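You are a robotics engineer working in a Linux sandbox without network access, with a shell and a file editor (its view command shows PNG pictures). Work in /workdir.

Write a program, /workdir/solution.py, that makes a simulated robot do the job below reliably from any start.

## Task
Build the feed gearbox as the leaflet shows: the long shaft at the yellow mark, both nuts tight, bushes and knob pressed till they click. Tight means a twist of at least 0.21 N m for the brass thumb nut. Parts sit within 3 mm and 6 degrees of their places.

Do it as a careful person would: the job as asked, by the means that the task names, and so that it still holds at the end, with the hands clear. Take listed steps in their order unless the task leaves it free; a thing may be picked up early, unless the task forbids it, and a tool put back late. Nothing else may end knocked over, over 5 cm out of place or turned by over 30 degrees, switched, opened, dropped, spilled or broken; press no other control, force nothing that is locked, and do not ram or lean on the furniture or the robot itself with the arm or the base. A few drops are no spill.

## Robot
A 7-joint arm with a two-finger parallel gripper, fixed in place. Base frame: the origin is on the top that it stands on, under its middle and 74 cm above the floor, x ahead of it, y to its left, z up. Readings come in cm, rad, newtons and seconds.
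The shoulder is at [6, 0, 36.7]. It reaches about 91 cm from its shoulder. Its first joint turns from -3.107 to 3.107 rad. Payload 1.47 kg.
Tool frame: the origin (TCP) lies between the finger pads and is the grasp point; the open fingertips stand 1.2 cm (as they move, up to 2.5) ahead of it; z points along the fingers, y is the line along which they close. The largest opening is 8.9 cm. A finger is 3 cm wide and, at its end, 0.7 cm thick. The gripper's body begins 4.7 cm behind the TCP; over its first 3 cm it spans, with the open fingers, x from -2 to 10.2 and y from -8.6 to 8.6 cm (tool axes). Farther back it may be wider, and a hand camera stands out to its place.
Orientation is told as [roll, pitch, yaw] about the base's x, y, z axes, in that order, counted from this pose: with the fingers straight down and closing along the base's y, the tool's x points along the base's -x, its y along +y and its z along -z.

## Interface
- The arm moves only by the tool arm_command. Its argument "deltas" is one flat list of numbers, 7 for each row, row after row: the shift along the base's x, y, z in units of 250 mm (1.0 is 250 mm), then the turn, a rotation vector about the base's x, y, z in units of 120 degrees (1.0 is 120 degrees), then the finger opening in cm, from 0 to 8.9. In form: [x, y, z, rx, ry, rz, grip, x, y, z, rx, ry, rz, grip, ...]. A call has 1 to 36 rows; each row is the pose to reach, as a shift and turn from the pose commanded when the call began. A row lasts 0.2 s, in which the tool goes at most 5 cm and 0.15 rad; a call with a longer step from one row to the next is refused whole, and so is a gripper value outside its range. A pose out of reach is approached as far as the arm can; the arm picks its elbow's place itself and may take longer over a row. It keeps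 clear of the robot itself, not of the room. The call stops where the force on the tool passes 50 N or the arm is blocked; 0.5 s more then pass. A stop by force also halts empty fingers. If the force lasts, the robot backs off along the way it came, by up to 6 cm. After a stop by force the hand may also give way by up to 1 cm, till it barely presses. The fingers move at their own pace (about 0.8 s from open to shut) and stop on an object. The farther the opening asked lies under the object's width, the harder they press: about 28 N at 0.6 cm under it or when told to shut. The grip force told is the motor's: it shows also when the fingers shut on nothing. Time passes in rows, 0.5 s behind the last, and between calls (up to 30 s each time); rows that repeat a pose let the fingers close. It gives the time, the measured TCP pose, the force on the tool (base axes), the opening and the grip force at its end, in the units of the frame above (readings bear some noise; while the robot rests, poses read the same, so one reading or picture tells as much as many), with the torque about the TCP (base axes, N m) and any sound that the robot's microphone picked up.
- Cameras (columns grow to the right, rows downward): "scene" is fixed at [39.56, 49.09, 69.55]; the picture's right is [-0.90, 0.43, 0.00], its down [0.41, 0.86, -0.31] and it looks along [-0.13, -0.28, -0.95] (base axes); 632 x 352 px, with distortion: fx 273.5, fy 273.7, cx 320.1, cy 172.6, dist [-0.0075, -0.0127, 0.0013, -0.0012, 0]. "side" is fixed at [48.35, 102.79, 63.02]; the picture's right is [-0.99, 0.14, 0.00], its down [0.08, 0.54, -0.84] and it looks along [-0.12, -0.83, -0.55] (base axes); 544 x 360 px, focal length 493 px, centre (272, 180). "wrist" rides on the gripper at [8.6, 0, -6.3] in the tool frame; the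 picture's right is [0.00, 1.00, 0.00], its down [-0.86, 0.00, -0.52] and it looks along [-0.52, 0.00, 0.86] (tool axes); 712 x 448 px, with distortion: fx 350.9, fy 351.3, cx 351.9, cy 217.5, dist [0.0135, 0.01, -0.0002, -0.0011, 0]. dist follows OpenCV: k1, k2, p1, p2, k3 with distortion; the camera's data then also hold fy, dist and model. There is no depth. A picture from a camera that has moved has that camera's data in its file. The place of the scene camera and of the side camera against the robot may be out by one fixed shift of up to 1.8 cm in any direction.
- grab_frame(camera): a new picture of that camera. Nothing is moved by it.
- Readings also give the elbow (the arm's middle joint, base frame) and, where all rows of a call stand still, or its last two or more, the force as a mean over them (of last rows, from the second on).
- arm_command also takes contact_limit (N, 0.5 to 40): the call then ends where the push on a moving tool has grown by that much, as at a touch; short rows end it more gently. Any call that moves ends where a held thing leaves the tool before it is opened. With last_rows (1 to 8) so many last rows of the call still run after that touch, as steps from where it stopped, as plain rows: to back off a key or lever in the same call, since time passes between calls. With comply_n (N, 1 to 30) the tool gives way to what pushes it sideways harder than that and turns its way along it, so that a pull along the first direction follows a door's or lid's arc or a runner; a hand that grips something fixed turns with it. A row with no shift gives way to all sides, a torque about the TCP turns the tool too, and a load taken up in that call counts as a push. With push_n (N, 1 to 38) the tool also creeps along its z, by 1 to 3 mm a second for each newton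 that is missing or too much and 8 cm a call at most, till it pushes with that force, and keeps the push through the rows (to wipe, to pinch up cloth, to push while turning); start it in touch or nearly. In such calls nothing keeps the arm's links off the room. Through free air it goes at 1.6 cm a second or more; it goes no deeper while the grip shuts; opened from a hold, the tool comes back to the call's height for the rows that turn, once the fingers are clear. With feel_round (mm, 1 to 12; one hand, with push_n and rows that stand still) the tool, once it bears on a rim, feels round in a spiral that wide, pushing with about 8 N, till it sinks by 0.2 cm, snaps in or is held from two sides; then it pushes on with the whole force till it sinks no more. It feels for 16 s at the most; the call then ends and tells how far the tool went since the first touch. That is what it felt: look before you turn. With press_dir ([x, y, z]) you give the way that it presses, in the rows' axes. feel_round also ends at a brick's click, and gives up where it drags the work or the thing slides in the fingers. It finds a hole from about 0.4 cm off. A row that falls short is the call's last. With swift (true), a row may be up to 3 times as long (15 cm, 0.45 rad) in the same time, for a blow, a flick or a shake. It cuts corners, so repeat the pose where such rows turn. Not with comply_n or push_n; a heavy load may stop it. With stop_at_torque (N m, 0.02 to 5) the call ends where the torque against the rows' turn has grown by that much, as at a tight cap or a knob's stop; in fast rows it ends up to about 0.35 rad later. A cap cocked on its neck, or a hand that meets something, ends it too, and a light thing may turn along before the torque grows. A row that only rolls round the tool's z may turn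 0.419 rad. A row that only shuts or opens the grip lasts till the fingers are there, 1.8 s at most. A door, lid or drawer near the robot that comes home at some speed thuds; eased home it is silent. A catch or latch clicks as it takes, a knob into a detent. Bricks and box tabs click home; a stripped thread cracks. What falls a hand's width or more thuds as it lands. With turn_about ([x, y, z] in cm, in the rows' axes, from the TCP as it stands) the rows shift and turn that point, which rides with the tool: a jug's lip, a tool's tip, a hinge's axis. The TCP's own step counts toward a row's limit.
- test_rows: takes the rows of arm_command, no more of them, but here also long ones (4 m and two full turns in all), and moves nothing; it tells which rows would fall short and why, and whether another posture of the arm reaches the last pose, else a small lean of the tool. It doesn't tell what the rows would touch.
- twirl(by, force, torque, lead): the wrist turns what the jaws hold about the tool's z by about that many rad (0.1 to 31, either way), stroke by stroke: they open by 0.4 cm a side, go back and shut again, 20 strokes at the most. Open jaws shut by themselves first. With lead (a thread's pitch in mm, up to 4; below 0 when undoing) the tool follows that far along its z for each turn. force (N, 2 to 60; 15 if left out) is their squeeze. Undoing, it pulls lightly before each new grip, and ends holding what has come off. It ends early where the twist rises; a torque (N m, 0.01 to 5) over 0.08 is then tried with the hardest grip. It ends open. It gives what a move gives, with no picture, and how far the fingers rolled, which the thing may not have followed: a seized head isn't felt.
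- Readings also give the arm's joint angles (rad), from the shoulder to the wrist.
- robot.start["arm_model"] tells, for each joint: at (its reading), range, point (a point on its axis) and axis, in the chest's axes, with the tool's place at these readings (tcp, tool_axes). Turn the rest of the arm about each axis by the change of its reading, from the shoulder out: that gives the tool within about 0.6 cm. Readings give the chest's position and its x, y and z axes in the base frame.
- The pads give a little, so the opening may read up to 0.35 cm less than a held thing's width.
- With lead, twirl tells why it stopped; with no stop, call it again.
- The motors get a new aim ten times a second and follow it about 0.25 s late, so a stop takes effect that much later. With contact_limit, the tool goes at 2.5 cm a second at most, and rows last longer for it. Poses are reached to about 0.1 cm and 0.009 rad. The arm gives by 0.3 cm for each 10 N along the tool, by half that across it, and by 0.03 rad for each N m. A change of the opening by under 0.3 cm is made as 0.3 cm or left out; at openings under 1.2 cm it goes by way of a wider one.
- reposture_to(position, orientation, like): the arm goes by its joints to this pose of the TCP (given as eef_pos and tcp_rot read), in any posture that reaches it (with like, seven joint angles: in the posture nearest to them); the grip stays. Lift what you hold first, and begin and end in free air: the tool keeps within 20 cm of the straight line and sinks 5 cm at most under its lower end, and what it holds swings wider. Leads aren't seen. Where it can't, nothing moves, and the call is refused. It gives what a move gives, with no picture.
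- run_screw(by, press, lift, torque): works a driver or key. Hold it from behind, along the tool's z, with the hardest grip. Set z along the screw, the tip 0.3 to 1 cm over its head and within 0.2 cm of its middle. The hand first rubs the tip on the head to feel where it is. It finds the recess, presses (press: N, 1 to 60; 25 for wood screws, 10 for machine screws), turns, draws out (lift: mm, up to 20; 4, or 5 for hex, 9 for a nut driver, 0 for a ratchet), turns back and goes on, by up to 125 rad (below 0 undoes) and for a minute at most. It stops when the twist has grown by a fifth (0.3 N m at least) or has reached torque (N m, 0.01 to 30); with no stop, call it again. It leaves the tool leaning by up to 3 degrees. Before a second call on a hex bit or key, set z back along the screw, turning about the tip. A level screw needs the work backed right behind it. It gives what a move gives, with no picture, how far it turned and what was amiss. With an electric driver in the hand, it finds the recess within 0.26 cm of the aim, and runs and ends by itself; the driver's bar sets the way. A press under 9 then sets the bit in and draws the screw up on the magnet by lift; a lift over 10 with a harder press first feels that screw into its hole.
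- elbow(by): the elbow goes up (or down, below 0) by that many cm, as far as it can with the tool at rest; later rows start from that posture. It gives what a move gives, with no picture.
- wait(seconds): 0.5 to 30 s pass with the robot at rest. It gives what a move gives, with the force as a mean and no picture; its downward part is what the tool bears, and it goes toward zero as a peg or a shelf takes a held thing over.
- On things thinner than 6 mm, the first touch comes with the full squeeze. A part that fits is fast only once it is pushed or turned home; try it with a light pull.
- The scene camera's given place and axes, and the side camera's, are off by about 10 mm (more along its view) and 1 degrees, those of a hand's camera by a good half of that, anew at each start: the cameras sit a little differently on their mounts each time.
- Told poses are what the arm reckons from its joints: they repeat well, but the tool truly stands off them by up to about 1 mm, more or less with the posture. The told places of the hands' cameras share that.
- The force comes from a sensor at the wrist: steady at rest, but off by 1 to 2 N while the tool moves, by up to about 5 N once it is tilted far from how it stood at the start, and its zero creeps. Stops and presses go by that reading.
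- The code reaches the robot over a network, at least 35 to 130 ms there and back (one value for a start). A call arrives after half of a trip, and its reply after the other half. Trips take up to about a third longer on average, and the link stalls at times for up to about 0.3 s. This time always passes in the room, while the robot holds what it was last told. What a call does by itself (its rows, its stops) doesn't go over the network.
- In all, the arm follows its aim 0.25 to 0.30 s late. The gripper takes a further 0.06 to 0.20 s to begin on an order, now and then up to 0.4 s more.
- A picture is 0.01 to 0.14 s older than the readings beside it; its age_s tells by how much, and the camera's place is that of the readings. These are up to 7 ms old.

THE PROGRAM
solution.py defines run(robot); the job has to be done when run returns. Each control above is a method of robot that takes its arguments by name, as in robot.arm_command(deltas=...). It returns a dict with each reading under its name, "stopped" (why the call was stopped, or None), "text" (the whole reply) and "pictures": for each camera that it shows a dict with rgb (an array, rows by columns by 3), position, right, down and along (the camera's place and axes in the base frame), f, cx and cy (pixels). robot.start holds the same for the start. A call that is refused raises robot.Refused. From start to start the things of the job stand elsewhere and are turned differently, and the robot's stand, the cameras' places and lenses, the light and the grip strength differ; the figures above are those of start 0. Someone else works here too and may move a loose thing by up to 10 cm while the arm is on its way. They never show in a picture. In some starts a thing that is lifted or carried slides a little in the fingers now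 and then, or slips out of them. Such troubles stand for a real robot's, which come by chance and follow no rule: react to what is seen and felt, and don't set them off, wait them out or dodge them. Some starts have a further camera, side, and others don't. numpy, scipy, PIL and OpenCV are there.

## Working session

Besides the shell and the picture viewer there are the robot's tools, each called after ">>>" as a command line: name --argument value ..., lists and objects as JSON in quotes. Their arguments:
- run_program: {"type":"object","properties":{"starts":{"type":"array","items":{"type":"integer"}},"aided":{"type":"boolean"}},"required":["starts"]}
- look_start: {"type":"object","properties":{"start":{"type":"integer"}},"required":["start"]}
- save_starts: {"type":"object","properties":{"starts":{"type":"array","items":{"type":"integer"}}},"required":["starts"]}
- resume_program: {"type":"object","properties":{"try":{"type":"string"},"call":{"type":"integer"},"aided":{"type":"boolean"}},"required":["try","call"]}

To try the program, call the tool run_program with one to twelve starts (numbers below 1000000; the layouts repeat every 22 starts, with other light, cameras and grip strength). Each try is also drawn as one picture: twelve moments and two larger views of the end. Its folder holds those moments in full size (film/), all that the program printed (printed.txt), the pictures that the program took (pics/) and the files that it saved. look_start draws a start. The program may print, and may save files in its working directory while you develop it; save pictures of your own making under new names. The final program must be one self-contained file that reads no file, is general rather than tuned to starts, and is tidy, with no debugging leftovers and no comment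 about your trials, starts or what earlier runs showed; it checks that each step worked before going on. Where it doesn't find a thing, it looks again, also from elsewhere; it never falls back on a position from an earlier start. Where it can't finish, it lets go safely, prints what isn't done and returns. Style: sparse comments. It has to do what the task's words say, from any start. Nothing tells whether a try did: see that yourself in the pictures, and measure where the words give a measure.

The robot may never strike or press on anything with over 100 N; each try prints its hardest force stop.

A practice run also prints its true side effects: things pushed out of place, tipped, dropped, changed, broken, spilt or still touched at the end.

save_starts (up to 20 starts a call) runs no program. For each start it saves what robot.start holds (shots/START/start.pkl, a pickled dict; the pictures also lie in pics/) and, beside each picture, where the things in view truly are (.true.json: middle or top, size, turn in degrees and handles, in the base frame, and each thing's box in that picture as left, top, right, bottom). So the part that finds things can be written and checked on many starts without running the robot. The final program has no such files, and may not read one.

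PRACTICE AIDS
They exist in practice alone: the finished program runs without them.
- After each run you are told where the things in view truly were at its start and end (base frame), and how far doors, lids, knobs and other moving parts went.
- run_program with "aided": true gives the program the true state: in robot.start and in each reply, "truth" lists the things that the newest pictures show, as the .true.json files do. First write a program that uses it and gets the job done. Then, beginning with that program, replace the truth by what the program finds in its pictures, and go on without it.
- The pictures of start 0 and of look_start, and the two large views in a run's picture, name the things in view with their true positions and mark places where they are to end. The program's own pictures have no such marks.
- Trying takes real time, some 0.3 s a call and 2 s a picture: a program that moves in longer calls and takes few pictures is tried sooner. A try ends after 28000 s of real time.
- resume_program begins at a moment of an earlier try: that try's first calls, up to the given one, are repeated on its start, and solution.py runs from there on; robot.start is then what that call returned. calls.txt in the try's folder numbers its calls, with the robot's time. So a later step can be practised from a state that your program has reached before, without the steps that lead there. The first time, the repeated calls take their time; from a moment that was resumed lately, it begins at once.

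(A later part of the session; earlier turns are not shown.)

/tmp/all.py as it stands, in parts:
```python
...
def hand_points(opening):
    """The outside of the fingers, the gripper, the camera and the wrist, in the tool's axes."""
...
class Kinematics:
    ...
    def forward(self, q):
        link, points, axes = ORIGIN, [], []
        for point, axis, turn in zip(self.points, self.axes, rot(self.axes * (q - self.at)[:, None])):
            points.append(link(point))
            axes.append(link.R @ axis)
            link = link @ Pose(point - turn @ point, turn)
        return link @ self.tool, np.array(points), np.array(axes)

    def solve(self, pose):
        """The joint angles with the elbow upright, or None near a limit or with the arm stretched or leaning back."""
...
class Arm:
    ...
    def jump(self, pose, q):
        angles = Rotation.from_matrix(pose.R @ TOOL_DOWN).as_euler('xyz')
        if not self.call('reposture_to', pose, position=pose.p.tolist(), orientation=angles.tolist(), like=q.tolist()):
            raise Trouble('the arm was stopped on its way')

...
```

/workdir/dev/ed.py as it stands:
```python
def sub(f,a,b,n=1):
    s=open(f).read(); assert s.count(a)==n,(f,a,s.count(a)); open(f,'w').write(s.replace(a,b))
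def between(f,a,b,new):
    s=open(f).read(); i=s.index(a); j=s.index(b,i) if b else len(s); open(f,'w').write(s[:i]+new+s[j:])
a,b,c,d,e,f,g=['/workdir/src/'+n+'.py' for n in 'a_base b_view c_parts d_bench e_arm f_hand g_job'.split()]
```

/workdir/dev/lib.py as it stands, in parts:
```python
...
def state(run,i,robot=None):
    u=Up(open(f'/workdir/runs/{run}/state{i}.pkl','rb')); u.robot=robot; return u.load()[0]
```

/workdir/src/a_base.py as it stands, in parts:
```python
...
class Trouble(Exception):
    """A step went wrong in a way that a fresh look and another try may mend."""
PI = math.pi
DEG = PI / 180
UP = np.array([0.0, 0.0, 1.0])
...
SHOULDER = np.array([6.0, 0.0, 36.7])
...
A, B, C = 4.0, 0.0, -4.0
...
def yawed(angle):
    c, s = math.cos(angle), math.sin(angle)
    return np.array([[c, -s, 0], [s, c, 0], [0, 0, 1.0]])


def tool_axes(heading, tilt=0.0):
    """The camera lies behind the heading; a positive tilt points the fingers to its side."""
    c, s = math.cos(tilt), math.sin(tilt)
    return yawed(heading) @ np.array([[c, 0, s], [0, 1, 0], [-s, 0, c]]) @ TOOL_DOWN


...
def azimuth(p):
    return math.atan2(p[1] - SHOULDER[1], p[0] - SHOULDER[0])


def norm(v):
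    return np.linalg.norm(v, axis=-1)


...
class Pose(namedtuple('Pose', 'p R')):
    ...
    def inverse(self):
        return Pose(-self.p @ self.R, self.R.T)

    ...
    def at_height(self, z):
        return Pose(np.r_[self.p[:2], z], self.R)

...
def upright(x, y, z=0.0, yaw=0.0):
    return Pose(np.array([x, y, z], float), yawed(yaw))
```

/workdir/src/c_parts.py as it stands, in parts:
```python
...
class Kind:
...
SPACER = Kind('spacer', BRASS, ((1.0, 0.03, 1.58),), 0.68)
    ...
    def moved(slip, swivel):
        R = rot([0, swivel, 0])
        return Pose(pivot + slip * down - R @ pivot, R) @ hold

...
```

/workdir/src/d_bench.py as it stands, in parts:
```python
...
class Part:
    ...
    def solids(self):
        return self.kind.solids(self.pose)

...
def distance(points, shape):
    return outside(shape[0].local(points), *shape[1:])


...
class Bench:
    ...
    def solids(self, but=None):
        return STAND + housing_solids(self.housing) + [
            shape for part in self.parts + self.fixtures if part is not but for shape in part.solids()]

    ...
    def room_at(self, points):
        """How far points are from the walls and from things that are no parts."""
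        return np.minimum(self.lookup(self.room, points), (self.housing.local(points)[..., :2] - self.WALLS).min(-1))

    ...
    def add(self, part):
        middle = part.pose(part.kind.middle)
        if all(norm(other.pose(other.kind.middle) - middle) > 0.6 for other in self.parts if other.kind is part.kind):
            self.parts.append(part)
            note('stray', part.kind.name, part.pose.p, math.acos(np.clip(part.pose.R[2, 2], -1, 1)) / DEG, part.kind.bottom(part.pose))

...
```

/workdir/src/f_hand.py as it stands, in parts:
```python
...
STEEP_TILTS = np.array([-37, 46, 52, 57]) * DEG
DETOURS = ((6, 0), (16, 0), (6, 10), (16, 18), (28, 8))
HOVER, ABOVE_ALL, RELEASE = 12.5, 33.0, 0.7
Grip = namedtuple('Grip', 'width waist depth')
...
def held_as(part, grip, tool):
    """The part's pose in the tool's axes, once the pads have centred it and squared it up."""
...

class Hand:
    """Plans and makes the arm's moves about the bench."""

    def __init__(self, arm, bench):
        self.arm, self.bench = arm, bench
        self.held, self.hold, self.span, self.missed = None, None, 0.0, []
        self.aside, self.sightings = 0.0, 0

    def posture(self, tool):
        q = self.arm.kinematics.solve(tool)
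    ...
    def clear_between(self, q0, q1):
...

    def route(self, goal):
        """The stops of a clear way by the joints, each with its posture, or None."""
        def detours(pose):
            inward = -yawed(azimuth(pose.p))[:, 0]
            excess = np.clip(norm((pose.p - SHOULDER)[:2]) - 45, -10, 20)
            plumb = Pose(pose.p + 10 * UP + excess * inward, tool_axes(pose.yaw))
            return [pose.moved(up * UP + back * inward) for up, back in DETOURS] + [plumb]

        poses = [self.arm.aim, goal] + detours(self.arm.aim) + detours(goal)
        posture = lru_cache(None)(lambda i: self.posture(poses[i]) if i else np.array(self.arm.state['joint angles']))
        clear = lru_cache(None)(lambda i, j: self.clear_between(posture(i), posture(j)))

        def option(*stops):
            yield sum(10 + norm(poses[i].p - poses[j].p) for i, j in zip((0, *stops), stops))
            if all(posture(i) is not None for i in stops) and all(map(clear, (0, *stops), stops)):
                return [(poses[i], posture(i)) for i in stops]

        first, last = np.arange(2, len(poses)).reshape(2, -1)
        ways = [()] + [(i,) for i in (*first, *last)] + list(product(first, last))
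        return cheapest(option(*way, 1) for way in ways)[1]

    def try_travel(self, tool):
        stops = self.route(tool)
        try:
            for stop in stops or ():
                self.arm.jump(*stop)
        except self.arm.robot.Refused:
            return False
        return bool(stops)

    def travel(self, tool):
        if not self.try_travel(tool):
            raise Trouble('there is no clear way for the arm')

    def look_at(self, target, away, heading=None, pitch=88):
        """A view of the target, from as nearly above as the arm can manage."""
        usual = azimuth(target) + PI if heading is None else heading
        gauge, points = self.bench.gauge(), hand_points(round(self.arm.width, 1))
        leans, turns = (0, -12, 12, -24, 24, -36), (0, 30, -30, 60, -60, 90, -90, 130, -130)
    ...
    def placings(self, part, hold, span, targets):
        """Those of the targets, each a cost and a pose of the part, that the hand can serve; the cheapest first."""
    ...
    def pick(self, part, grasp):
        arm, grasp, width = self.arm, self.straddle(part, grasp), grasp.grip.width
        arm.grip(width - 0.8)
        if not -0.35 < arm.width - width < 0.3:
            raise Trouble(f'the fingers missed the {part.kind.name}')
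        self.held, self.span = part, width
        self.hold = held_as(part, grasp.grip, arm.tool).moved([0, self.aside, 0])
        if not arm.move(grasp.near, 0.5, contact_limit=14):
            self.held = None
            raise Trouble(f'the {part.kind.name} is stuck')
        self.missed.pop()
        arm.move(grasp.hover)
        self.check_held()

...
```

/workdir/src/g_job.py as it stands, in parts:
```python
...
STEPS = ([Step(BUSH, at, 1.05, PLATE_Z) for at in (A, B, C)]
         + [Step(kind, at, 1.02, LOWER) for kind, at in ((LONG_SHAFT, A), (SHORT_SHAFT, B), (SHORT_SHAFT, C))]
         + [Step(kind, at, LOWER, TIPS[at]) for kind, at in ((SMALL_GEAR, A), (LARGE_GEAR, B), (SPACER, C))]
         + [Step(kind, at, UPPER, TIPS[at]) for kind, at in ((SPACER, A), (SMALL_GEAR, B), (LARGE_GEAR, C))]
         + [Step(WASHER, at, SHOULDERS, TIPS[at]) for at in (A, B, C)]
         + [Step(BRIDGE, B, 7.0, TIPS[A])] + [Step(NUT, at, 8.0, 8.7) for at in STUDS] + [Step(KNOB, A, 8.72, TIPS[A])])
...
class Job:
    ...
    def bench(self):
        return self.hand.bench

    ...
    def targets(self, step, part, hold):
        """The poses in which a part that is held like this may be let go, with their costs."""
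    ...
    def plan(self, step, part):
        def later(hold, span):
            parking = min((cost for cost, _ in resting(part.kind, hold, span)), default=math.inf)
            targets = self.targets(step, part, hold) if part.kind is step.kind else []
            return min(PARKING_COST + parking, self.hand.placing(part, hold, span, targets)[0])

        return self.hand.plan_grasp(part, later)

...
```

View /workdir/v/show.png

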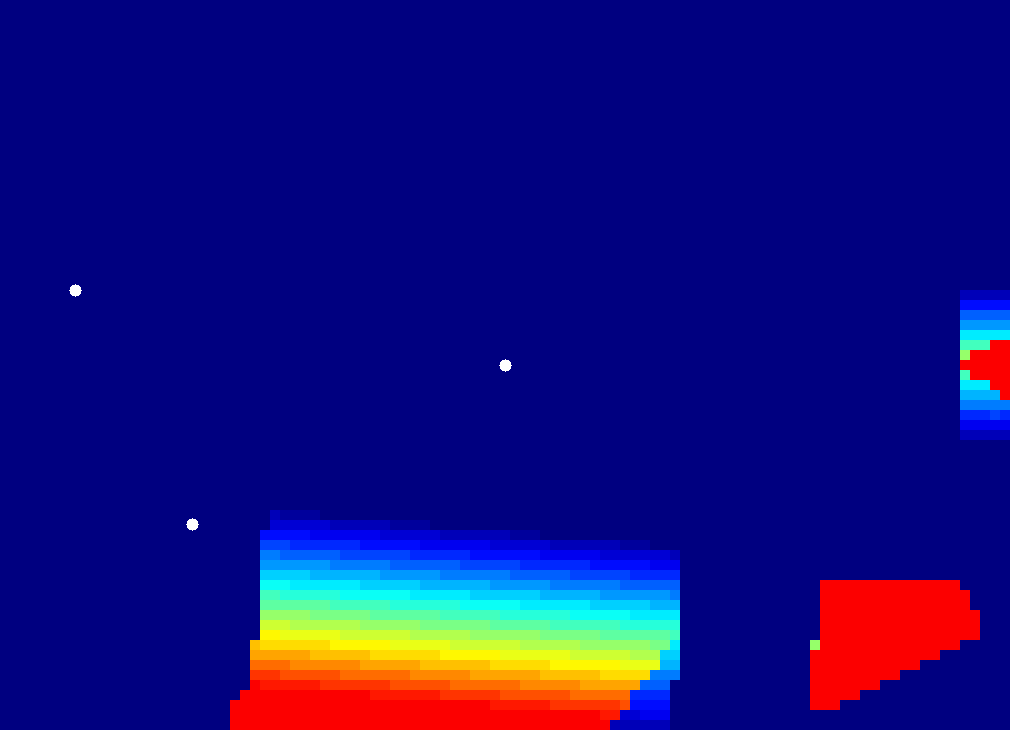

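```bash
cd /workdir; cat > /tmp/e5.py <<'EOF'
exec(open('/workdir/dev/ed.py').read())
sub(f,"""DETOURS = ((6, 0), (16, 0), (6, 10), (16, 18), (28, 8))
""","")
sub(f,'''class Hand:
''','''def detours(pose):
    """Poses near this one that a way may lead through, each with its cost: lifts, then swings and turns of the wrist."""
    inward, shoulder = -yawed(azimuth(pose.p))[:, 0], upright(*SHOULDER[:2])
    excess = np.clip(norm((pose.p - SHOULDER)[:2]) - 45, -10, 20)
    for up, back in ((6, 0), (16, 0), (6, 10), (16, 18), (28, 8)):
        yield 10, pose.moved(up * UP + back * inward)
    yield 10, Pose(pose.p + 10 * UP + excess * inward, tool_axes(pose.yaw))
    for (up, back), swing in product(((1, 0), (8, -6), (22, -12)), (0.3, 0, -0.3)):
        yield 50, shoulder @ upright(0, 0, 0, swing) @ shoulder.inverse() @ pose.moved(up * UP + back * inward)
    for turn in (0.8, -0.8, 1.6, -1.6):
        yield 50, Pose(pose.p + 2 * UP, yawed(turn) @ pose.R)


class Hand:
''')
sub(f,"""        self.aside, self.sightings = 0.0, 0
""","""        self.aside, self.sightings, self.trail = 0.0, 0, []
""")
between(f,"    def route(self, goal):","    def travel(self, tool):",'''    def route(self, goal):
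        """The stops of a clear way by the joints, each with its posture, or None."""
        tolls, poses = zip((0, self.arm.aim), (0, goal), *detours(self.arm.aim), *detours(goal),
                           *product([40], self.trail[-5:]))
        gauge, points = self.bench.gauge(self.held), hand_points(round(self.arm.width, 1))

        @lru_cache(None)
        def posture(i):
            if i == 0:
                return np.array(self.arm.state['joint angles'])
            return self.posture(poses[i]) if i == 1 or gauge(poses[i](points)) > 0.1 else None

        queue, reached = [(0, 0, (0,))], set()
        while queue and posture(1) is not None:
            _, cost, (*way, last) = heapq.heappop(queue)
            if last in reached or posture(last) is None:
                continue
            if way and not self.clear_between(posture(way[-1]), posture(last)):
                continue
            if last == 1:
                return [(poses[i], posture(i)) for i in (*way[1:], last)]
            reached.add(last)
            for i, pose in enumerate(poses):
                further = cost + tolls[i] + norm(pose.p - poses[last].p)
                heapq.heappush(queue, (further + norm(goal.p - pose.p), further, (*way, last, i)))
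        return None

    def try_travel(self, tool):
        stops = self.route(tool)
        try:
            for pose, q in stops or ():
                self.arm.jump(pose, q)
                self.trail.append(pose)
        except self.arm.robot.Refused:
            return False
        return bool(stops)

''')
sub(f,"""raise Trouble(f'the {part.kind.name} is stuck')""","""raise Trouble(f'the {part.kind.name} could not be lifted')""")
EOF
python /tmp/e5.py; echo "Hand.trail = []" >> dev/tail.py
cat > dev/r4.py <<'EOF'
exec(open('/workdir/dev/lib.py').read())
Hand.trail=[]
J=state('032_start103',9); hand,arm,bench=J.hand,J.arm,J.bench
part=[p for p in bench.parts if p.kind is SPACER and not p.fitted][0]
for yaw in (100,80,120,60,140):
    tool=Pose(np.array([17.74,-23.47,15.4]),tool_axes(yaw*DEG)); q=arm.kinematics.solve(tool)
    arm.aim=tool; arm.state.update({'joint angles':q.tolist(),'gripper_width':1.95})
    hand.held=part; hand.span=2.0; hand.hold=tool.at_height(2.9).inverse()@part.pose
    step=STEPS[9]
    for i,(c,t) in enumerate(hand.placings(part,hand.hold,2.0,J.targets(step,part,hand.hold))):
        goal=t.at_height(HOVER)@hand.hold.inverse(); t0=time.time(); r=hand.route(goal)
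        print(yaw,round(bench.gauge(part)(tool(hand_points(2.0))),2),i,round(time.time()-t0,2),r and [(p.p.round(0).tolist(),round(p.yaw/DEG)) for p,_ in r])
        if i>0: break
EOF
python dev/r4.py
```

```text
100 1.54 0 0.38 [([18.0, -23.0, 17.0], 8), ([43.0, -6.0, 21.0], 175), ([53.0, -8.0, 15.0], 175)]
100 1.54 1 0.37 [([18.0, -23.0, 17.0], 8), ([43.0, -6.0, 21.0], 160), ([53.0, -8.0, 15.0], 160)]
80 2.0 0 0.13 [([18.0, -23.0, 21.0], 80), ([43.0, -6.0, 21.0], 170), ([53.0, -8.0, 15.0], 170)]
80 2.0 1 0.12 [([18.0, -23.0, 21.0], 80), ([43.0, -6.0, 21.0], -175), ([53.0, -8.0, 15.0], -175)]
120 0.59 0 0.36 None
120 0.59 1 0.26 None
60 2.0 0 0.08 [([35.0, -5.0, 31.0], 165), ([53.0, -8.0, 15.0], 165)]
60 2.0 1 0.09 [([18.0, -23.0, 21.0], 60), ([43.0, -6.0, 21.0], -180), ([53.0, -8.0, 15.0], -180)]
140 0.54 0 0.04 [([43.0, -6.0, 21.0], 170), ([53.0, -7.0, 15.0], 170)]
140 0.54 1 0.02 [([53.0, -7.0, 15.0], -175)]
```

```bash
cd /workdir; cat > /tmp/e6.py <<'EOF'
exec(open('/workdir/dev/ed.py').read())
between(f,"        shares = np.linspace(0, 1, 6 + int(8 * abs(q1 - q0).max()))","    def route(self, goal):",'''        length = abs(q1 - q0).max()
        shares = np.linspace(0, 1, 6 + int(8 * length))
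        tools = [self.arm.kinematics.forward(q0 + (q1 - q0) * share)[0] for share in shares]
        gaps = np.minimum(1.5, 0.3 + min(8, 6 * length) * np.minimum(shares, 1 - shares))
        lowest = min(tools[0].p[2], tools[-1].p[2]) - 4.5
        return all((tool.p[2] > lowest or lowest > ABOVE_ALL) and gauge(tool(points)) > gap
                   for tool, gap in zip(tools[1:-1], gaps[1:-1]))

''')
EOF
python /tmp/e6.py; python dev/r4.py
cat > dev/r5.py <<'EOF'
exec(open('/workdir/dev/lib.py').read())
Hand.trail=[]; Job.bore_error=np.zeros(3); Hand.aside=0
old={}; exec(''.join(open(f).read() for f in sorted(glob.glob('/workdir/old/src8/*.py'))),old)
class Old(Hand):
    route=old['Hand'].route; clear_between=old['Hand'].clear_between
rng=np.random.default_rng(int(sys.argv[1])); T0=time.time()
for run in sys.argv[2:]:
    J=state(run,9); hand,arm,bench=J.hand,J.arm,J.bench; hand.trail=[]
    def jump(pose,q): arm.aim=pose; arm.state['joint angles']=q.tolist()
    arm.jump=jump; arm.look=lambda:None
    class Rb: Refused=KeyError
    arm.robot=Rb
    part=[p for p in bench.parts if p.kind is SPACER and not p.fitted][0]; step=STEPS[9]
    home=(arm.aim,np.array(arm.state['joint angles'])); C=Counter(); worst=0
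    room=bench.room_at(bench.cells+UP); far=norm(bench.cells[...,:2]-SHOULDER[:2])
    free=np.min([distance(bench.cells+UP,s) for s in bench.solids(part)],0)
    ok=bench.mat&(free>1.5)&(room>1.2)&(far<78)&((room<9)|(far<28))&(norm(bench.cells-bench.housing.p)<42)
    for spot in rng.permutation(bench.cells[ok])[:14]:
        part.pose=upright(*spot[:2]); hand.held=None; hand.missed=[]; jump(*home); arm.state['gripper_width']=2.7
        try: hand.look_at(part.pose(0,0,1.6),23)
        except Trouble: C['nolook']+=1; continue
        g=J.plan(step,part)[1]
        if not g: C['nograsp']+=1; continue
        o=Old.route(hand.__class__ and (lambda h:(setattr(h,'__class__',Old),h)[1])(copy(hand)),g.hover) is not None
        if not hand.try_travel(g.hover): C['noin']+=1; continue
        C['oldnoin']+=not o
        hand.held=part; hand.span=2.0; hand.hold=held_as(part,g.grip,g.tool); arm.state['gripper_width']=1.95
        goal=bench.housing(0,0,16); goal=Pose(goal,tool_axes(azimuth(goal)+PI))
        h=copy(hand); h.__class__=Old
        C['oldnoout']+=h.route(goal) is None
        t0=time.time(); r=hand.route(goal); worst=max(worst,time.time()-t0); C['noout' if r is None else 'ok']+=1
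        if r is None: print('  dead end',spot.round(0))
    print(run,dict(C),round(worst,1),round(time.time()-T0),flush=True)
EOF
(timeout 500 python dev/r5.py 1 032_start103 032_start100 026_start70 026_start72 > /tmp/r5a.txt 2>&1 & timeout 500 python dev/r5.py 2 026_start73 026_start74 026_start76 026_start77 > /tmp/r5b.txt 2>&1; wait); cat /tmp/r5a.txt /tmp/r5b.txt
```

```text
100 1.54 0 0.09 [([18.0, -23.0, 21.0], 100), ([43.0, -6.0, 21.0], 175), ([53.0, -8.0, 15.0], 175)]
100 1.54 1 0.08 [([18.0, -23.0, 21.0], 100), ([43.0, -6.0, 21.0], 160), ([53.0, -8.0, 15.0], 160)]
80 2.0 0 0.09 [([18.0, -23.0, 21.0], 80), ([43.0, -6.0, 21.0], 170), ([53.0, -8.0, 15.0], 170)]
80 2.0 1 0.1 [([18.0, -23.0, 21.0], 80), ([43.0, -6.0, 21.0], -175), ([53.0, -8.0, 15.0], -175)]
120 0.59 0 0.04 [([18.0, -23.0, 21.0], 120), ([53.0, -7.0, 15.0], 165)]
120 0.59 1 0.04 [([18.0, -23.0, 21.0], 120), ([53.0, -8.0, 15.0], -180)]
60 2.0 0 0.08 [([35.0, -5.0, 31.0], 165), ([53.0, -8.0, 15.0], 165)]
60 2.0 1 0.09 [([18.0, -23.0, 21.0], 60), ([43.0, -6.0, 21.0], -180), ([53.0, -8.0, 15.0], -180)]
140 0.54 0 0.03 [([43.0, -6.0, 21.0], 170), ([53.0, -7.0, 15.0], 170)]
140 0.54 1 0.03 [([53.0, -7.0, 15.0], -175)]
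032_start103 {'oldnoin': 0, 'oldnoout': 0, 'ok': 13, 'nograsp': 1} 0.1 26
032_start100 {'oldnoin': 0, 'oldnoout': 1, 'ok': 13, 'nograsp': 1} 0.2 87
026_start70 {'oldnoin': 0, 'oldnoout': 0, 'ok': 12, 'nolook': 1, 'nograsp': 1} 0.0 144
026_start72 {'oldnoin': 0, 'oldnoout': 0, 'ok': 12, 'nograsp': 2} 0.0 178
026_start73 {'oldnoin': 0, 'oldnoout': 0, 'ok': 11, 'nograsp': 3} 0.0 94
026_start74 {'oldnoin': 0, 'oldnoout': 0, 'ok': 12, 'nograsp': 1, 'nolook': 1} 0.0 172
026_start76 {'oldnoin': 0, 'oldnoout': 0, 'ok': 9, 'nograsp': 5} 0.3 300
026_start77 {'oldnoin': 0, 'oldnoout': 0, 'ok': 12, 'nolook': 2} 0.0 350
```

```bash
cd /workdir; dev/final.sh; awk 'length>120' solution.py; rm -rf old/src9; cp -r src old/src9; cp solution.py old/final2.py; diff old/final1.py old/final2.py
```

```text
1940 lines; longest 121
unused globals set()
undefined set()
    """Poses near this one that a way may lead through, each with its cost: lifts, then swings and turns of the wrist."""
1108d1107
< DETOURS = ((6, 0), (16, 0), (6, 10), (16, 18), (28, 8))
1214a1214,1226
> def detours(pose):
>     """Poses near this one that a way may lead through, each with its cost: lifts, then swings and turns of the wrist."""
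>     inward, shoulder = -yawed(azimuth(pose.p))[:, 0], upright(*SHOULDER[:2])
>     excess = np.clip(norm((pose.p - SHOULDER)[:2]) - 45, -10, 20)
>     for up, back in ((6, 0), (16, 0), (6, 10), (16, 18), (28, 8)):
>         yield 10, pose.moved(up * UP + back * inward)
>     yield 10, Pose(pose.p + 10 * UP + excess * inward, tool_axes(pose.yaw))
>     for (up, back), swing in product(((1, 0), (8, -6), (22, -12)), (0.3, 0, -0.3)):
>         yield 50, shoulder @ upright(0, 0, 0, swing) @ shoulder.inverse() @ pose.moved(up * UP + back * inward)
>     for turn in (0.8, -0.8, 1.6, -1.6):
>         yield 50, Pose(pose.p + 2 * UP, yawed(turn) @ pose.R)
> 
> 
1221c1233
<         self.aside, self.sightings = 0.0, 0
---
>         self.aside, self.sightings, self.trail = 0.0, 0, []
1242c1254,1255
<         shares = np.linspace(0, 1, 6 + int(8 * abs(q1 - q0).max()))
---
>         length = abs(q1 - q0).max()
>         shares = np.linspace(0, 1, 6 + int(8 * length))
1243a1257
>         gaps = np.minimum(1.5, 0.3 + min(8, 6 * length) * np.minimum(shares, 1 - shares))
1245,1247c1259,1260
<         return all((tool.p[2] > lowest or lowest > ABOVE_ALL)
<                    and gauge(tool(points)) > min(1.5, 0.3 + 8 * min(share, 1 - share))
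<                    for tool, share in zip(tools[1:-1], shares[1:-1]))
---
>         return all((tool.p[2] > lowest or lowest > ABOVE_ALL) and gauge(tool(points)) > gap
>                    for tool, gap in zip(tools[1:-1], gaps[1:-1]))
1251,1268c1264,1287
<         def detours(pose):
<             inward = -yawed(azimuth(pose.p))[:, 0]
<             excess = np.clip(norm((pose.p - SHOULDER)[:2]) - 45, -10, 20)
<             plumb = Pose(pose.p + 10 * UP + excess * inward, tool_axes(pose.yaw))
<             return [pose.moved(up * UP + back * inward) for up, back in DETOURS] + [plumb]
< 
<         poses = [self.arm.aim, goal] + detours(self.arm.aim) + detours(goal)
<         posture = lru_cache(None)(lambda i: self.posture(poses[i]) if i else np.array(self.arm.state['joint angles']))
<         clear = lru_cache(None)(lambda i, j: self.clear_between(posture(i), posture(j)))
< 
<         def option(*stops):
<             yield sum(10 + norm(poses[i].p - poses[j].p) for i, j in zip((0, *stops), stops))
<             if all(posture(i) is not None for i in stops) and all(map(clear, (0, *stops), stops)):
<                 return [(poses[i], posture(i)) for i in stops]
< 
<         first, last = np.arange(2, len(poses)).reshape(2, -1)
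<         ways = [()] + [(i,) for i in (*first, *last)] + list(product(first, last))
<         return cheapest(option(*way, 1) for way in ways)[1]
---
>         tolls, poses = zip((0, self.arm.aim), (0, goal), *detours(self.arm.aim), *detours(goal),
>                            *product([40], self.trail[-5:]))
>         gauge, points = self.bench.gauge(self.held), hand_points(round(self.arm.width, 1))
> 
>         @lru_cache(None)
>         def posture(i):
>             if i == 0:
>                 return np.array(self.arm.state['joint angles'])
>             return self.posture(poses[i]) if i == 1 or gauge(poses[i](points)) > 0.1 else None
> 
>         queue, reached = [(0, 0, (0,))], set()
>         while queue and posture(1) is not None:
>             _, cost, (*way, last) = heapq.heappop(queue)
>             if last in reached or posture(last) is None:
>                 continue
>             if way and not self.clear_between(posture(way[-1]), posture(last)):
>                 continue
>             if last == 1:
>                 return [(poses[i], posture(i)) for i in (*way[1:], last)]
>             reached.add(last)
>             for i, pose in enumerate(poses):
>                 further = cost + tolls[i] + norm(pose.p - poses[last].p)
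>                 heapq.heappush(queue, (further + norm(goal.p - pose.p), further, (*way, last, i)))
>         return None
1273,1274c1292,1294
<             for stop in stops or ():
<                 self.arm.jump(*stop)
---
>             for pose, q in stops or ():
>                 self.arm.jump(pose, q)
>                 self.trail.append(pose)
1419c1439
<             raise Trouble(f'the {part.kind.name} is stuck')
---
>             raise Trouble(f'the {part.kind.name} could not be lifted')
```

```bash
cd /workdir; cat > /tmp/e7.py <<'EOF'
exec(open('/workdir/dev/ed.py').read())
sub(f,'''"""Poses near this one that a way may lead through, each with its cost: lifts, then swings and turns of the wrist."""''','''"""Nearby poses that a way may lead through, each with its cost: lifts, swings and turns of the wrist."""''')
sub(f,"""        gauge, points = self.bench.gauge(self.held), hand_points(round(self.arm.width, 1))

        @lru""","""        gauge, points = self.bench.gauge(self.held), hand_points(round(self.arm.width, 1))
        least = min(1.3, *(gauge(end(points)) for end in poses[:2])) - 0.1

        @lru""")
sub(f,"""            return self.posture(poses[i]) if i == 1 or gauge(poses[i](points)) > 0.1 else None""","""            return self.posture(poses[i]) if gauge(poses[i](points)) > least else None""")
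EOF
python /tmp/e7.py; python dev/r4.py; (timeout 200 python dev/r5.py 1 032_start103 032_start100 > /tmp/r5a.txt 2>&1 & timeout 100 python dev/r5.py 3 032_start103 > /tmp/r5b.txt 2>&1; wait); cat /tmp/r5a.txt /tmp/r5b.txt; dev/final.sh; rm -rf old/src9; cp -r src old/src9; cp solution.py old/final2.py
```

```text
100 1.54 0 0.09 [([18.0, -23.0, 21.0], 100), ([43.0, -6.0, 21.0], 175), ([53.0, -8.0, 15.0], 175)]
100 1.54 1 0.08 [([18.0, -23.0, 21.0], 100), ([43.0, -6.0, 21.0], 160), ([53.0, -8.0, 15.0], 160)]
80 2.0 0 0.09 [([18.0, -23.0, 21.0], 80), ([43.0, -6.0, 21.0], 170), ([53.0, -8.0, 15.0], 170)]
80 2.0 1 0.08 [([18.0, -23.0, 21.0], 80), ([43.0, -6.0, 21.0], -175), ([53.0, -8.0, 15.0], -175)]
120 0.59 0 0.04 [([18.0, -23.0, 21.0], 120), ([53.0, -7.0, 15.0], 165)]
120 0.59 1 0.06 [([18.0, -23.0, 21.0], 120), ([53.0, -8.0, 15.0], -180)]
60 2.0 0 0.08 [([35.0, -5.0, 31.0], 165), ([53.0, -8.0, 15.0], 165)]
60 2.0 1 0.09 [([18.0, -23.0, 21.0], 60), ([43.0, -6.0, 21.0], -180), ([53.0, -8.0, 15.0], -180)]
140 0.54 0 0.03 [([43.0, -6.0, 21.0], 170), ([53.0, -7.0, 15.0], 170)]
140 0.54 1 0.02 [([53.0, -7.0, 15.0], -175)]
032_start103 {'oldnoin': 0, 'oldnoout': 0, 'ok': 13, 'nograsp': 1} 0.1 23
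032_start100 {'oldnoin': 0, 'oldnoout': 1, 'ok': 13, 'nograsp': 1} 0.2 69
032_start103 {'oldnoin': 0, 'oldnoout': 0, 'ok': 13, 'nograsp': 1} 0.1 36
1941 lines; longest 120
unused globals set()
undefined set()
```

>>> run_program --starts '[103,111,113,114,116,117]'

```text
start 103: the program ran to its end; ended at 1780 s after 822 calls; force stops 0; side effects: none; picture: runs/033_start103/film.png
truly, at the start (base frame, cm): long gear shaft middle [72.4, -15.5, 5.1], turned 180.0 degrees; shaft washer middle [30.4, -15.5, 2.1], turned 180.0 degrees; short gear shaft middle [77.2, -15.5, 4.1], turned 180.0 degrees; shaft washer middle [24.9, -15.5, 2.1], turned 180.0 degrees; short gear shaft middle [67.6, -15.5, 4.1], turned 180.0 degrees; shaft washer middle [19.4, -15.5, 2.1], turned 180.0 degrees; small gear middle [26.5, 0.7, 0.8], turned 170.0 degrees; large gear middle [18.2, -1.8, 0.8], turned -167.0 degrees; small gear middle [72.5, 6.0, 0.8], turned 73.0 degrees; large gear middle [27.7, -8.1, 0.8], turned -175.0 degrees; gear spacer middle [67.3, 1.8, 0.8], turned -5.0 degrees; gear spacer middle [17.7, -23.5, 0.8], turned 134.0 degrees; gear bridge middle [47.8, 6.5, 0.5], turned -33.0 degrees; flanged bush middle [79.9, -10.4, 1.2], turned -43.0 degrees; flanged bush middle [75.0, -6.7, 1.2], turned 59.0 degrees; flanged bush middle [62.3, -17.9, 1.2], turned -147.0 degrees
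truly, at the end (base frame, cm): long gear shaft middle [52.9, -7.5, 5.5], turned -165.0 degrees; shaft washer middle [52.9, -7.5, 6.7], turned -166.0 degrees; short gear shaft middle [44.9, -7.5, 4.5], turned -166.0 degrees; shaft washer middle [48.9, -7.5, 6.7], turned -161.0 degrees; short gear shaft middle [48.9, -7.5, 4.5], turned -168.0 degrees; shaft washer middle [44.9, -7.5, 6.7], turned -157.0 degrees; small gear middle [52.8, -7.5, 4.1], turned 135.0 degrees; large gear middle [44.9, -7.5, 5.7], turned -106.0 degrees; small gear middle [48.9, -7.5, 5.7], turned 72.0 degrees; large gear middle [48.8, -7.5, 4.1], turned -108.0 degrees; gear spacer middle [44.9, -7.6, 4.1], turned -5.0 degrees; gear spacer middle [52.9, -7.5, 5.7], turned -161.0 degrees; gear bridge middle [48.8, -7.5, 7.5], turned 0.0 degrees; flanged bush middle [44.9, -7.5, 2.2], turned -87.0 degrees; flanged bush middle [48.9, -7.5, 2.2], turned 56.0 degrees; flanged bush middle [52.9, -7.5, 2.2], turned -154.0 degrees
Trying the bush again, as the bush slipped out of the fingers.
Trying the large gear again, as the large gear does not go into its place.
Trying the thumb nut again, as the thumb nut could not be lifted.
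The gearbox is built.

start 111: the program ran to its end; ended at 1448 s after 823 calls; force stops 0; side effects: small gear on the floor; picture: runs/033_start111/film.png
truly, at the start (base frame, cm): long gear shaft middle [62.2, 33.2, 5.1], turned -135.0 degrees; shaft washer middle [32.5, 3.5, 2.1], turned -135.0 degrees; short gear shaft middle [65.6, 36.6, 4.0], turned -135.0 degrees; shaft washer middle [28.6, -0.3, 2.1], turned -135.0 degrees; short gear shaft middle [58.8, 29.9, 4.0], turned -135.0 degrees; shaft washer middle [24.7, -4.2, 2.1], turned -135.0 degrees; small gear middle [22.5, 27.8, 0.8], turned -138.0 degrees; large gear middle [18.6, 8.4, 0.8], turned -123.0 degrees; small gear middle [50.8, 41.0, 0.8], turned -38.0 degrees; large gear middle [28.7, 11.7, 0.8], turned -159.0 degrees; gear spacer middle [58.6, 50.0, 0.8], turned -163.0 degrees; gear spacer middle [15.0, -4.2, 0.8], turned 134.0 degrees; gear bridge middle [33.7, 34.4, 0.5], turned 78.0 degrees; flanged bush middle [78.3, 37.4, 1.2], turned 117.0 degrees; flanged bush middle [68.4, 33.2, 1.2], turned -159.0 degrees; flanged bush middle [54.1, 26.2, 1.2], turned 51.0 degrees
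truly, at the end (base frame, cm): long gear shaft middle [42.8, 25.1, 5.5], turned -120.0 degrees; shaft washer middle [32.5, 3.5, 2.1], turned -135.0 degrees; short gear shaft middle [37.1, 19.4, 4.4], turned -120.0 degrees; shaft washer middle [28.6, -0.3, 2.1], turned -135.0 degrees; short gear shaft middle [39.9, 22.2, 4.5], turned -111.0 degrees; shaft washer middle [24.7, -4.2, 2.1], turned -135.0 degrees; small gear middle [42.7, 25.1, 4.1], turned -180.0 degrees; large gear middle [18.6, 8.4, 0.8], turned -123.0 degrees; small gear middle [27.3, 41.5, -72.3], turned -167.0 degrees; large gear middle [39.9, 22.2, 4.1], turned 9.0 degrees; gear spacer middle [37.1, 19.5, 4.1], turned -48.0 degrees; gear spacer middle [42.8, 25.0, 5.7], turned 177.0 degrees; gear bridge middle [33.7, 34.4, 0.5], turned 78.0 degrees; flanged bush middle [37.1, 19.5, 2.2], turned 129.0 degrees; flanged bush middle [39.9, 22.3, 2.2], turned -80.0 degrees; flanged bush middle [42.8, 25.1, 2.2], turned 61.0 degrees
Trying the small gear again, as the small gear is not where it was.
Trying the small gear again, as the arm was stopped on its way.
Stopped, as the small gear could not be fitted. Not fitted: 1 x small gear, 1 x large gear, 3 x washer, 1 x bridge, 2 x thumb nut, 1 x knob

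start 113: the program ran to its end; ended at 1718 s after 717 calls; force stops 0; side effects: none; picture: runs/033_start113/film.png
truly, at the start (base frame, cm): long gear shaft middle [65.8, 36.8, 5.1], turned -135.0 degrees; shaft washer middle [36.1, 7.1, 2.1], turned -135.0 degrees; short gear shaft middle [69.1, 40.2, 4.1], turned -135.0 degrees; shaft washer middle [32.2, 3.2, 2.1], turned -135.0 degrees; short gear shaft middle [62.4, 33.4, 4.1], turned -135.0 degrees; shaft washer middle [28.3, -0.7, 2.1], turned -135.0 degrees; small gear middle [27.1, 23.0, 0.8], turned 153.0 degrees; large gear middle [21.0, 15.0, 0.8], turned -163.0 degrees; small gear middle [47.5, 42.1, 0.8], turned -7.0 degrees; large gear middle [44.1, 13.0, 0.8], turned -160.0 degrees; gear spacer middle [64.0, 53.7, 0.8], turned -128.0 degrees; gear spacer middle [34.9, -0.1, 0.8], turned -115.0 degrees; gear bridge middle [33.7, 34.1, 0.5], turned -81.0 degrees; flanged bush middle [69.1, 50.1, 1.2], turned 167.0 degrees; flanged bush middle [63.2, 41.4, 1.2], turned 170.0 degrees; flanged bush middle [52.7, 37.7, 1.2], turned -164.0 degrees
truly, at the end (base frame, cm): long gear shaft middle [46.3, 28.6, 5.5], turned -120.0 degrees; shaft washer middle [46.3, 28.7, 6.7], turned -165.0 degrees; short gear shaft middle [40.7, 23.0, 4.5], turned -120.0 degrees; shaft washer middle [43.5, 25.8, 6.7], turned -114.0 degrees; short gear shaft middle [43.5, 25.8, 4.5], turned -117.0 degrees; shaft washer middle [40.7, 23.0, 6.7], turned -76.0 degrees; small gear middle [46.3, 28.7, 4.1], turned 120.0 degrees; large gear middle [40.6, 23.0, 5.7], turned -119.0 degrees; small gear middle [43.5, 25.9, 5.7], turned 3.0 degrees; large gear middle [43.5, 25.9, 4.1], turned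 -117.0 degrees; gear spacer middle [46.3, 28.7, 5.7], turned -136.0 degrees; gear spacer middle [40.6, 23.0, 4.1], turned 132.0 degrees; gear bridge middle [43.5, 25.8, 7.5], turned -135.0 degrees; flanged bush middle [40.7, 23.0, 2.2], turned 154.0 degrees; flanged bush middle [43.5, 25.8, 2.2], turned 155.0 degrees; flanged bush middle [46.3, 28.6, 2.2], turned -173.0 degrees
Trying the bush again, as the bush is not where it was.
The gearbox is built.

start 114: the program ran to its end; ended at 1505 s after 686 calls; force stops 0; side effects: none; picture: runs/033_start114/film.png
truly, at the start (base frame, cm): long gear shaft middle [72.5, -15.5, 5.1], turned 180.0 degrees; shaft washer middle [30.5, -15.5, 2.1], turned 180.0 degrees; short gear shaft middle [77.3, -15.5, 4.1], turned 180.0 degrees; shaft washer middle [25.0, -15.5, 2.1], turned 180.0 degrees; short gear shaft middle [67.7, -15.5, 4.1], turned 180.0 degrees; shaft washer middle [19.5, -15.5, 2.1], turned 180.0 degrees; small gear middle [26.4, -1.1, 0.8], turned -35.0 degrees; large gear middle [16.9, -5.8, 0.8], turned -147.0 degrees; small gear middle [63.0, -7.1, 0.8], turned -17.0 degrees; large gear middle [44.0, -18.7, 0.8], turned 64.0 degrees; gear spacer middle [71.7, 1.8, 0.8], turned 13.0 degrees; gear spacer middle [58.9, 12.3, 0.8], turned -78.0 degrees; gear bridge middle [47.6, 1.8, 0.5], turned 170.0 degrees; flanged bush middle [85.9, -11.0, 1.2], turned 159.0 degrees; flanged bush middle [65.6, -1.1, 1.2], turned 82.0 degrees; flanged bush middle [69.5, -5.5, 1.2], turned -98.0 degrees
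truly, at the end (base frame, cm): long gear shaft middle [53.0, -7.5, 5.5], turned -165.0 degrees; shaft washer middle [53.0, -7.5, 6.7], turned 165.0 degrees; short gear shaft middle [45.0, -7.5, 4.5], turned -166.0 degrees; shaft washer middle [49.0, -7.5, 6.7], turned 146.0 degrees; short gear shaft middle [49.0, -7.5, 4.5], turned -168.0 degrees; shaft washer middle [45.0, -7.5, 6.7], turned -166.0 degrees; small gear middle [49.0, -7.5, 5.7], turned -48.0 degrees; large gear middle [44.9, -7.5, 5.7], turned -106.0 degrees; small gear middle [53.0, -7.5, 4.1], turned -45.0 degrees; large gear middle [48.9, -7.5, 4.1], turned 72.0 degrees; gear spacer middle [52.9, -7.5, 5.7], turned -2.0 degrees; gear spacer middle [45.0, -7.5, 4.1], turned -88.0 degrees; gear bridge middle [48.9, -7.5, 7.5], turned 180.0 degrees; flanged bush middle [45.0, -7.5, 2.2], turned 154.0 degrees; flanged bush middle [53.0, -7.5, 2.2], turned 67.0 degrees; flanged bush middle [49.0, -7.5, 2.2], turned -113.0 degrees
Trying the large gear again, as the large gear is not where it was.
The gearbox is built.

start 116: the program ran to its end; ended at 1693 s after 830 calls; force stops 0; side effects: none; picture: runs/033_start116/film.png
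truly, at the start (base frame, cm): long gear shaft middle [62.2, 40.3, 5.1], turned -135.0 degrees; shaft washer middle [32.5, 10.6, 2.1], turned -135.0 degrees; short gear shaft middle [65.6, 43.7, 4.1], turned -135.0 degrees; shaft washer middle [28.6, 6.7, 2.1], turned -135.0 degrees; short gear shaft middle [58.8, 36.9, 4.1], turned -135.0 degrees; shaft washer middle [24.8, 2.8, 2.1], turned -135.0 degrees; small gear middle [22.4, 18.7, 0.8], turned -110.0 degrees; large gear middle [17.0, 11.5, 0.8], turned -157.0 degrees; small gear middle [59.5, 43.8, 0.8], turned -45.0 degrees; large gear middle [38.6, 17.1, 0.8], turned 69.0 degrees; gear spacer middle [47.8, 58.4, 0.8], turned -89.0 degrees; gear spacer middle [27.4, -6.0, 0.8], turned -104.0 degrees; gear bridge middle [28.0, 34.4, 0.5], turned 3.0 degrees; flanged bush middle [71.8, 44.2, 1.2], turned -109.0 degrees; flanged bush middle [47.4, 51.3, 1.2], turned -39.0 degrees; flanged bush middle [52.5, 34.1, 1.2], turned -56.0 degrees
truly, at the end (base frame, cm): long gear shaft middle [62.2, 40.3, 5.1], turned -135.0 degrees; shaft washer middle [32.5, 10.6, 2.1], turned -135.0 degrees; short gear shaft middle [65.6, 43.7, 4.1], turned -135.0 degrees; shaft washer middle [28.6, 6.7, 2.1], turned -135.0 degrees; short gear shaft middle [58.8, 36.9, 4.1], turned -135.0 degrees; shaft washer middle [24.8, 2.8, 2.1], turned -135.0 degrees; small gear middle [22.4, 18.7, 0.8], turned -110.0 degrees; large gear middle [17.0, 11.5, 0.8], turned -157.0 degrees; small gear middle [59.5, 43.8, 0.8], turned -45.0 degrees; large gear middle [38.6, 17.1, 0.8], turned 69.0 degrees; gear spacer middle [47.8, 58.4, 0.8], turned -89.0 degrees; gear spacer middle [27.4, -6.0, 0.8], turned -104.0 degrees; gear bridge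 middle [28.0, 34.4, 0.5], turned 3.0 degrees; flanged bush middle [70.6, 46.2, 1.1], turned -109.0 degrees; flanged bush middle [40.0, 29.3, 2.2], turned -44.0 degrees; flanged bush middle [42.8, 32.2, 2.2], turned 118.0 degrees
Trying the bush again, as the bush could not be lifted.
Trying the bush again, as the bush slipped out of the fingers.
Trying the bush again, as the bush is not where it was.
Trying the bush again, as the bush slipped out of the fingers.
Trying the bush again, as the bush could not be lifted.
Trying the bush again, as the bush lies where the fingers cannot get at it.
Trying the bush again, as the bush lies where the fingers cannot get at it.
Trying the bush again, as the bush lies where the fingers cannot get at it.
Trying the bush again, as the bush lies where the fingers cannot get at it.
Trying the bush again, as the bush lies where the fingers cannot get at it.
Trying the bush again, as the bush lies where the fingers cannot get at it.
Trying the bush again, as the bush lies where the fingers cannot get at it.
Stopped, as the bush could not be fitted. Not fitted: 1 x bush, 1 x long shaft, 2 x short shaft, 2 x small gear, 2 x large gear, 2 x spacer, 3 x washer, 1 x bridge, 2 x thumb nut, 1 x knob

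start 117: the program ran to its end; ended at 1786 s after 813 calls; force stops 0; side effects: none; picture: runs/033_start117/film.png
truly, at the start (base frame, cm): long gear shaft middle [65.7, 36.7, 5.1], turned -135.0 degrees; shaft washer middle [36.0, 7.0, 2.1], turned -135.0 degrees; short gear shaft middle [69.1, 40.1, 4.1], turned -135.0 degrees; shaft washer middle [32.1, 3.1, 2.1], turned -135.0 degrees; short gear shaft middle [62.3, 33.3, 4.1], turned -135.0 degrees; shaft washer middle [28.2, -0.8, 2.1], turned -135.0 degrees; small gear middle [20.6, 23.0, 0.8], turned 127.0 degrees; large gear middle [17.7, 6.3, 0.8], turned -134.0 degrees; small gear middle [38.4, 38.9, 0.8], turned -8.0 degrees; large gear middle [32.9, 25.2, 0.8], turned 121.0 degrees; gear spacer middle [45.1, 54.1, 0.8], turned 120.0 degrees; gear spacer middle [44.0, 17.9, 0.8], turned 112.0 degrees; gear bridge middle [44.8, 9.7, 0.5], turned 45.0 degrees; flanged bush middle [64.8, 51.6, 1.2], turned -54.0 degrees; flanged bush middle [56.5, 29.9, 1.2], turned -35.0 degrees; flanged bush middle [58.8, 40.7, 1.2], turned 81.0 degrees
truly, at the end (base frame, cm): long gear shaft middle [46.2, 28.5, 5.5], turned -117.0 degrees; shaft washer middle [46.2, 28.6, 6.7], turned -114.0 degrees; short gear shaft middle [40.6, 22.9, 4.5], turned -120.0 degrees; shaft washer middle [43.4, 25.7, 6.7], turned -86.0 degrees; short gear shaft middle [43.4, 25.7, 4.5], turned -115.0 degrees; shaft washer middle [40.5, 22.9, 6.7], turned -104.0 degrees; small gear middle [43.4, 25.7, 5.7], turned 125.0 degrees; large gear middle [40.6, 22.8, 5.7], turned -120.0 degrees; small gear middle [46.2, 28.6, 4.1], turned 5.0 degrees; large gear middle [43.4, 25.8, 4.1], turned 5.0 degrees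; gear spacer middle [46.3, 28.5, 5.7], turned -151.0 degrees; gear spacer middle [40.6, 22.9, 4.1], turned 13.0 degrees; gear bridge middle [43.4, 25.7, 7.5], turned 45.0 degrees; flanged bush middle [40.6, 22.9, 2.2], turned -61.0 degrees; flanged bush middle [46.2, 28.6, 2.2], turned -25.0 degrees; flanged bush middle [43.4, 25.7, 2.2], turned 71.0 degrees
Trying the spacer again, as the arm was stopped on its way.
Trying the bridge again, as the bridge slipped out of the fingers.
The gearbox is built.
```

```bash
cd /workdir; ls; ls runs/033_start116 runs/033_start116/pics | head -80; cat runs/033_start116/printed.txt; wc -l src/*.py
```

```text
dev
old
pics
runs
shots
solution.py
src
start0
v
runs/033_start116:
calls.txt
film
film.png
pics
printed.txt
solution.py

runs/033_start116/pics:
000_scene.json
000_scene.png
000_side.json
000_side.png
000_wrist.json
000_wrist.png
006_wrist.json
006_wrist.png
010_wrist.json
010_wrist.png
013_wrist.json
013_wrist.png
017_wrist.json
017_wrist.png
020_wrist.json
020_wrist.png
025_wrist.json
025_wrist.png
028_wrist.json
028_wrist.png
032_wrist.json
032_wrist.png
035_wrist.json
035_wrist.png
039_wrist.json
039_wrist.png
042_wrist.json
042_wrist.png
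046_wrist.json
046_wrist.png
050_wrist.json
050_wrist.png
054_wrist.json
054_wrist.png
061_wrist.json
061_wrist.png
075_wrist.json
075_wrist.png
078_wrist.json
078_wrist.png
082_wrist.json
082_wrist.png
085_wrist.json
085_wrist.png
090_wrist.json
090_wrist.png
093_wrist.json
093_wrist.png
096_wrist.json
096_wrist.png
100_wrist.json
100_wrist.png
104_wrist.json
104_wrist.png
107_wrist.json
107_wrist.png
110_wrist.json
110_wrist.png
114_wrist.json
114_wrist.png
118_wrist.json
118_wrist.png
124_wrist.json
124_wrist.png
138_wrist.json
138_wrist.png
141_wrist.json
141_wrist.png
144_wrist.json
144_wrist.png
148_wrist.json
Trying the bush again, as the bush could not be lifted.
Trying the bush again, as the bush slipped out of the fingers.
Trying the bush again, as the bush is not where it was.
Trying the bush again, as the bush slipped out of the fingers.
Trying the bush again, as the bush could not be lifted.
Trying the bush again, as the bush lies where the fingers cannot get at it.
Trying the bush again, as the bush lies where the fingers cannot get at it.
Trying the bush again, as the bush lies where the fingers cannot get at it.
Trying the bush again, as the bush lies where the fingers cannot get at it.
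Trying the bush again, as the bush lies where the fingers cannot get at it.
Trying the bush again, as the bush lies where the fingers cannot get at it.
Trying the bush again, as the bush lies where the fingers cannot get at it.
Stopped, as the bush could not be fitted. Not fitted: 1 x bush, 1 x long shaft, 2 x short shaft, 2 x small gear, 2 x large gear, 2 x spacer, 3 x washer, 1 x bridge, 2 x thumb nut, 1 x knob
  109 src/a_base.py
  224 src/b_view.py
  385 src/c_parts.py
  272 src/d_bench.py
  117 src/e_arm.py
  438 src/f_hand.py
  419 src/g_job.py
 1964 total
```

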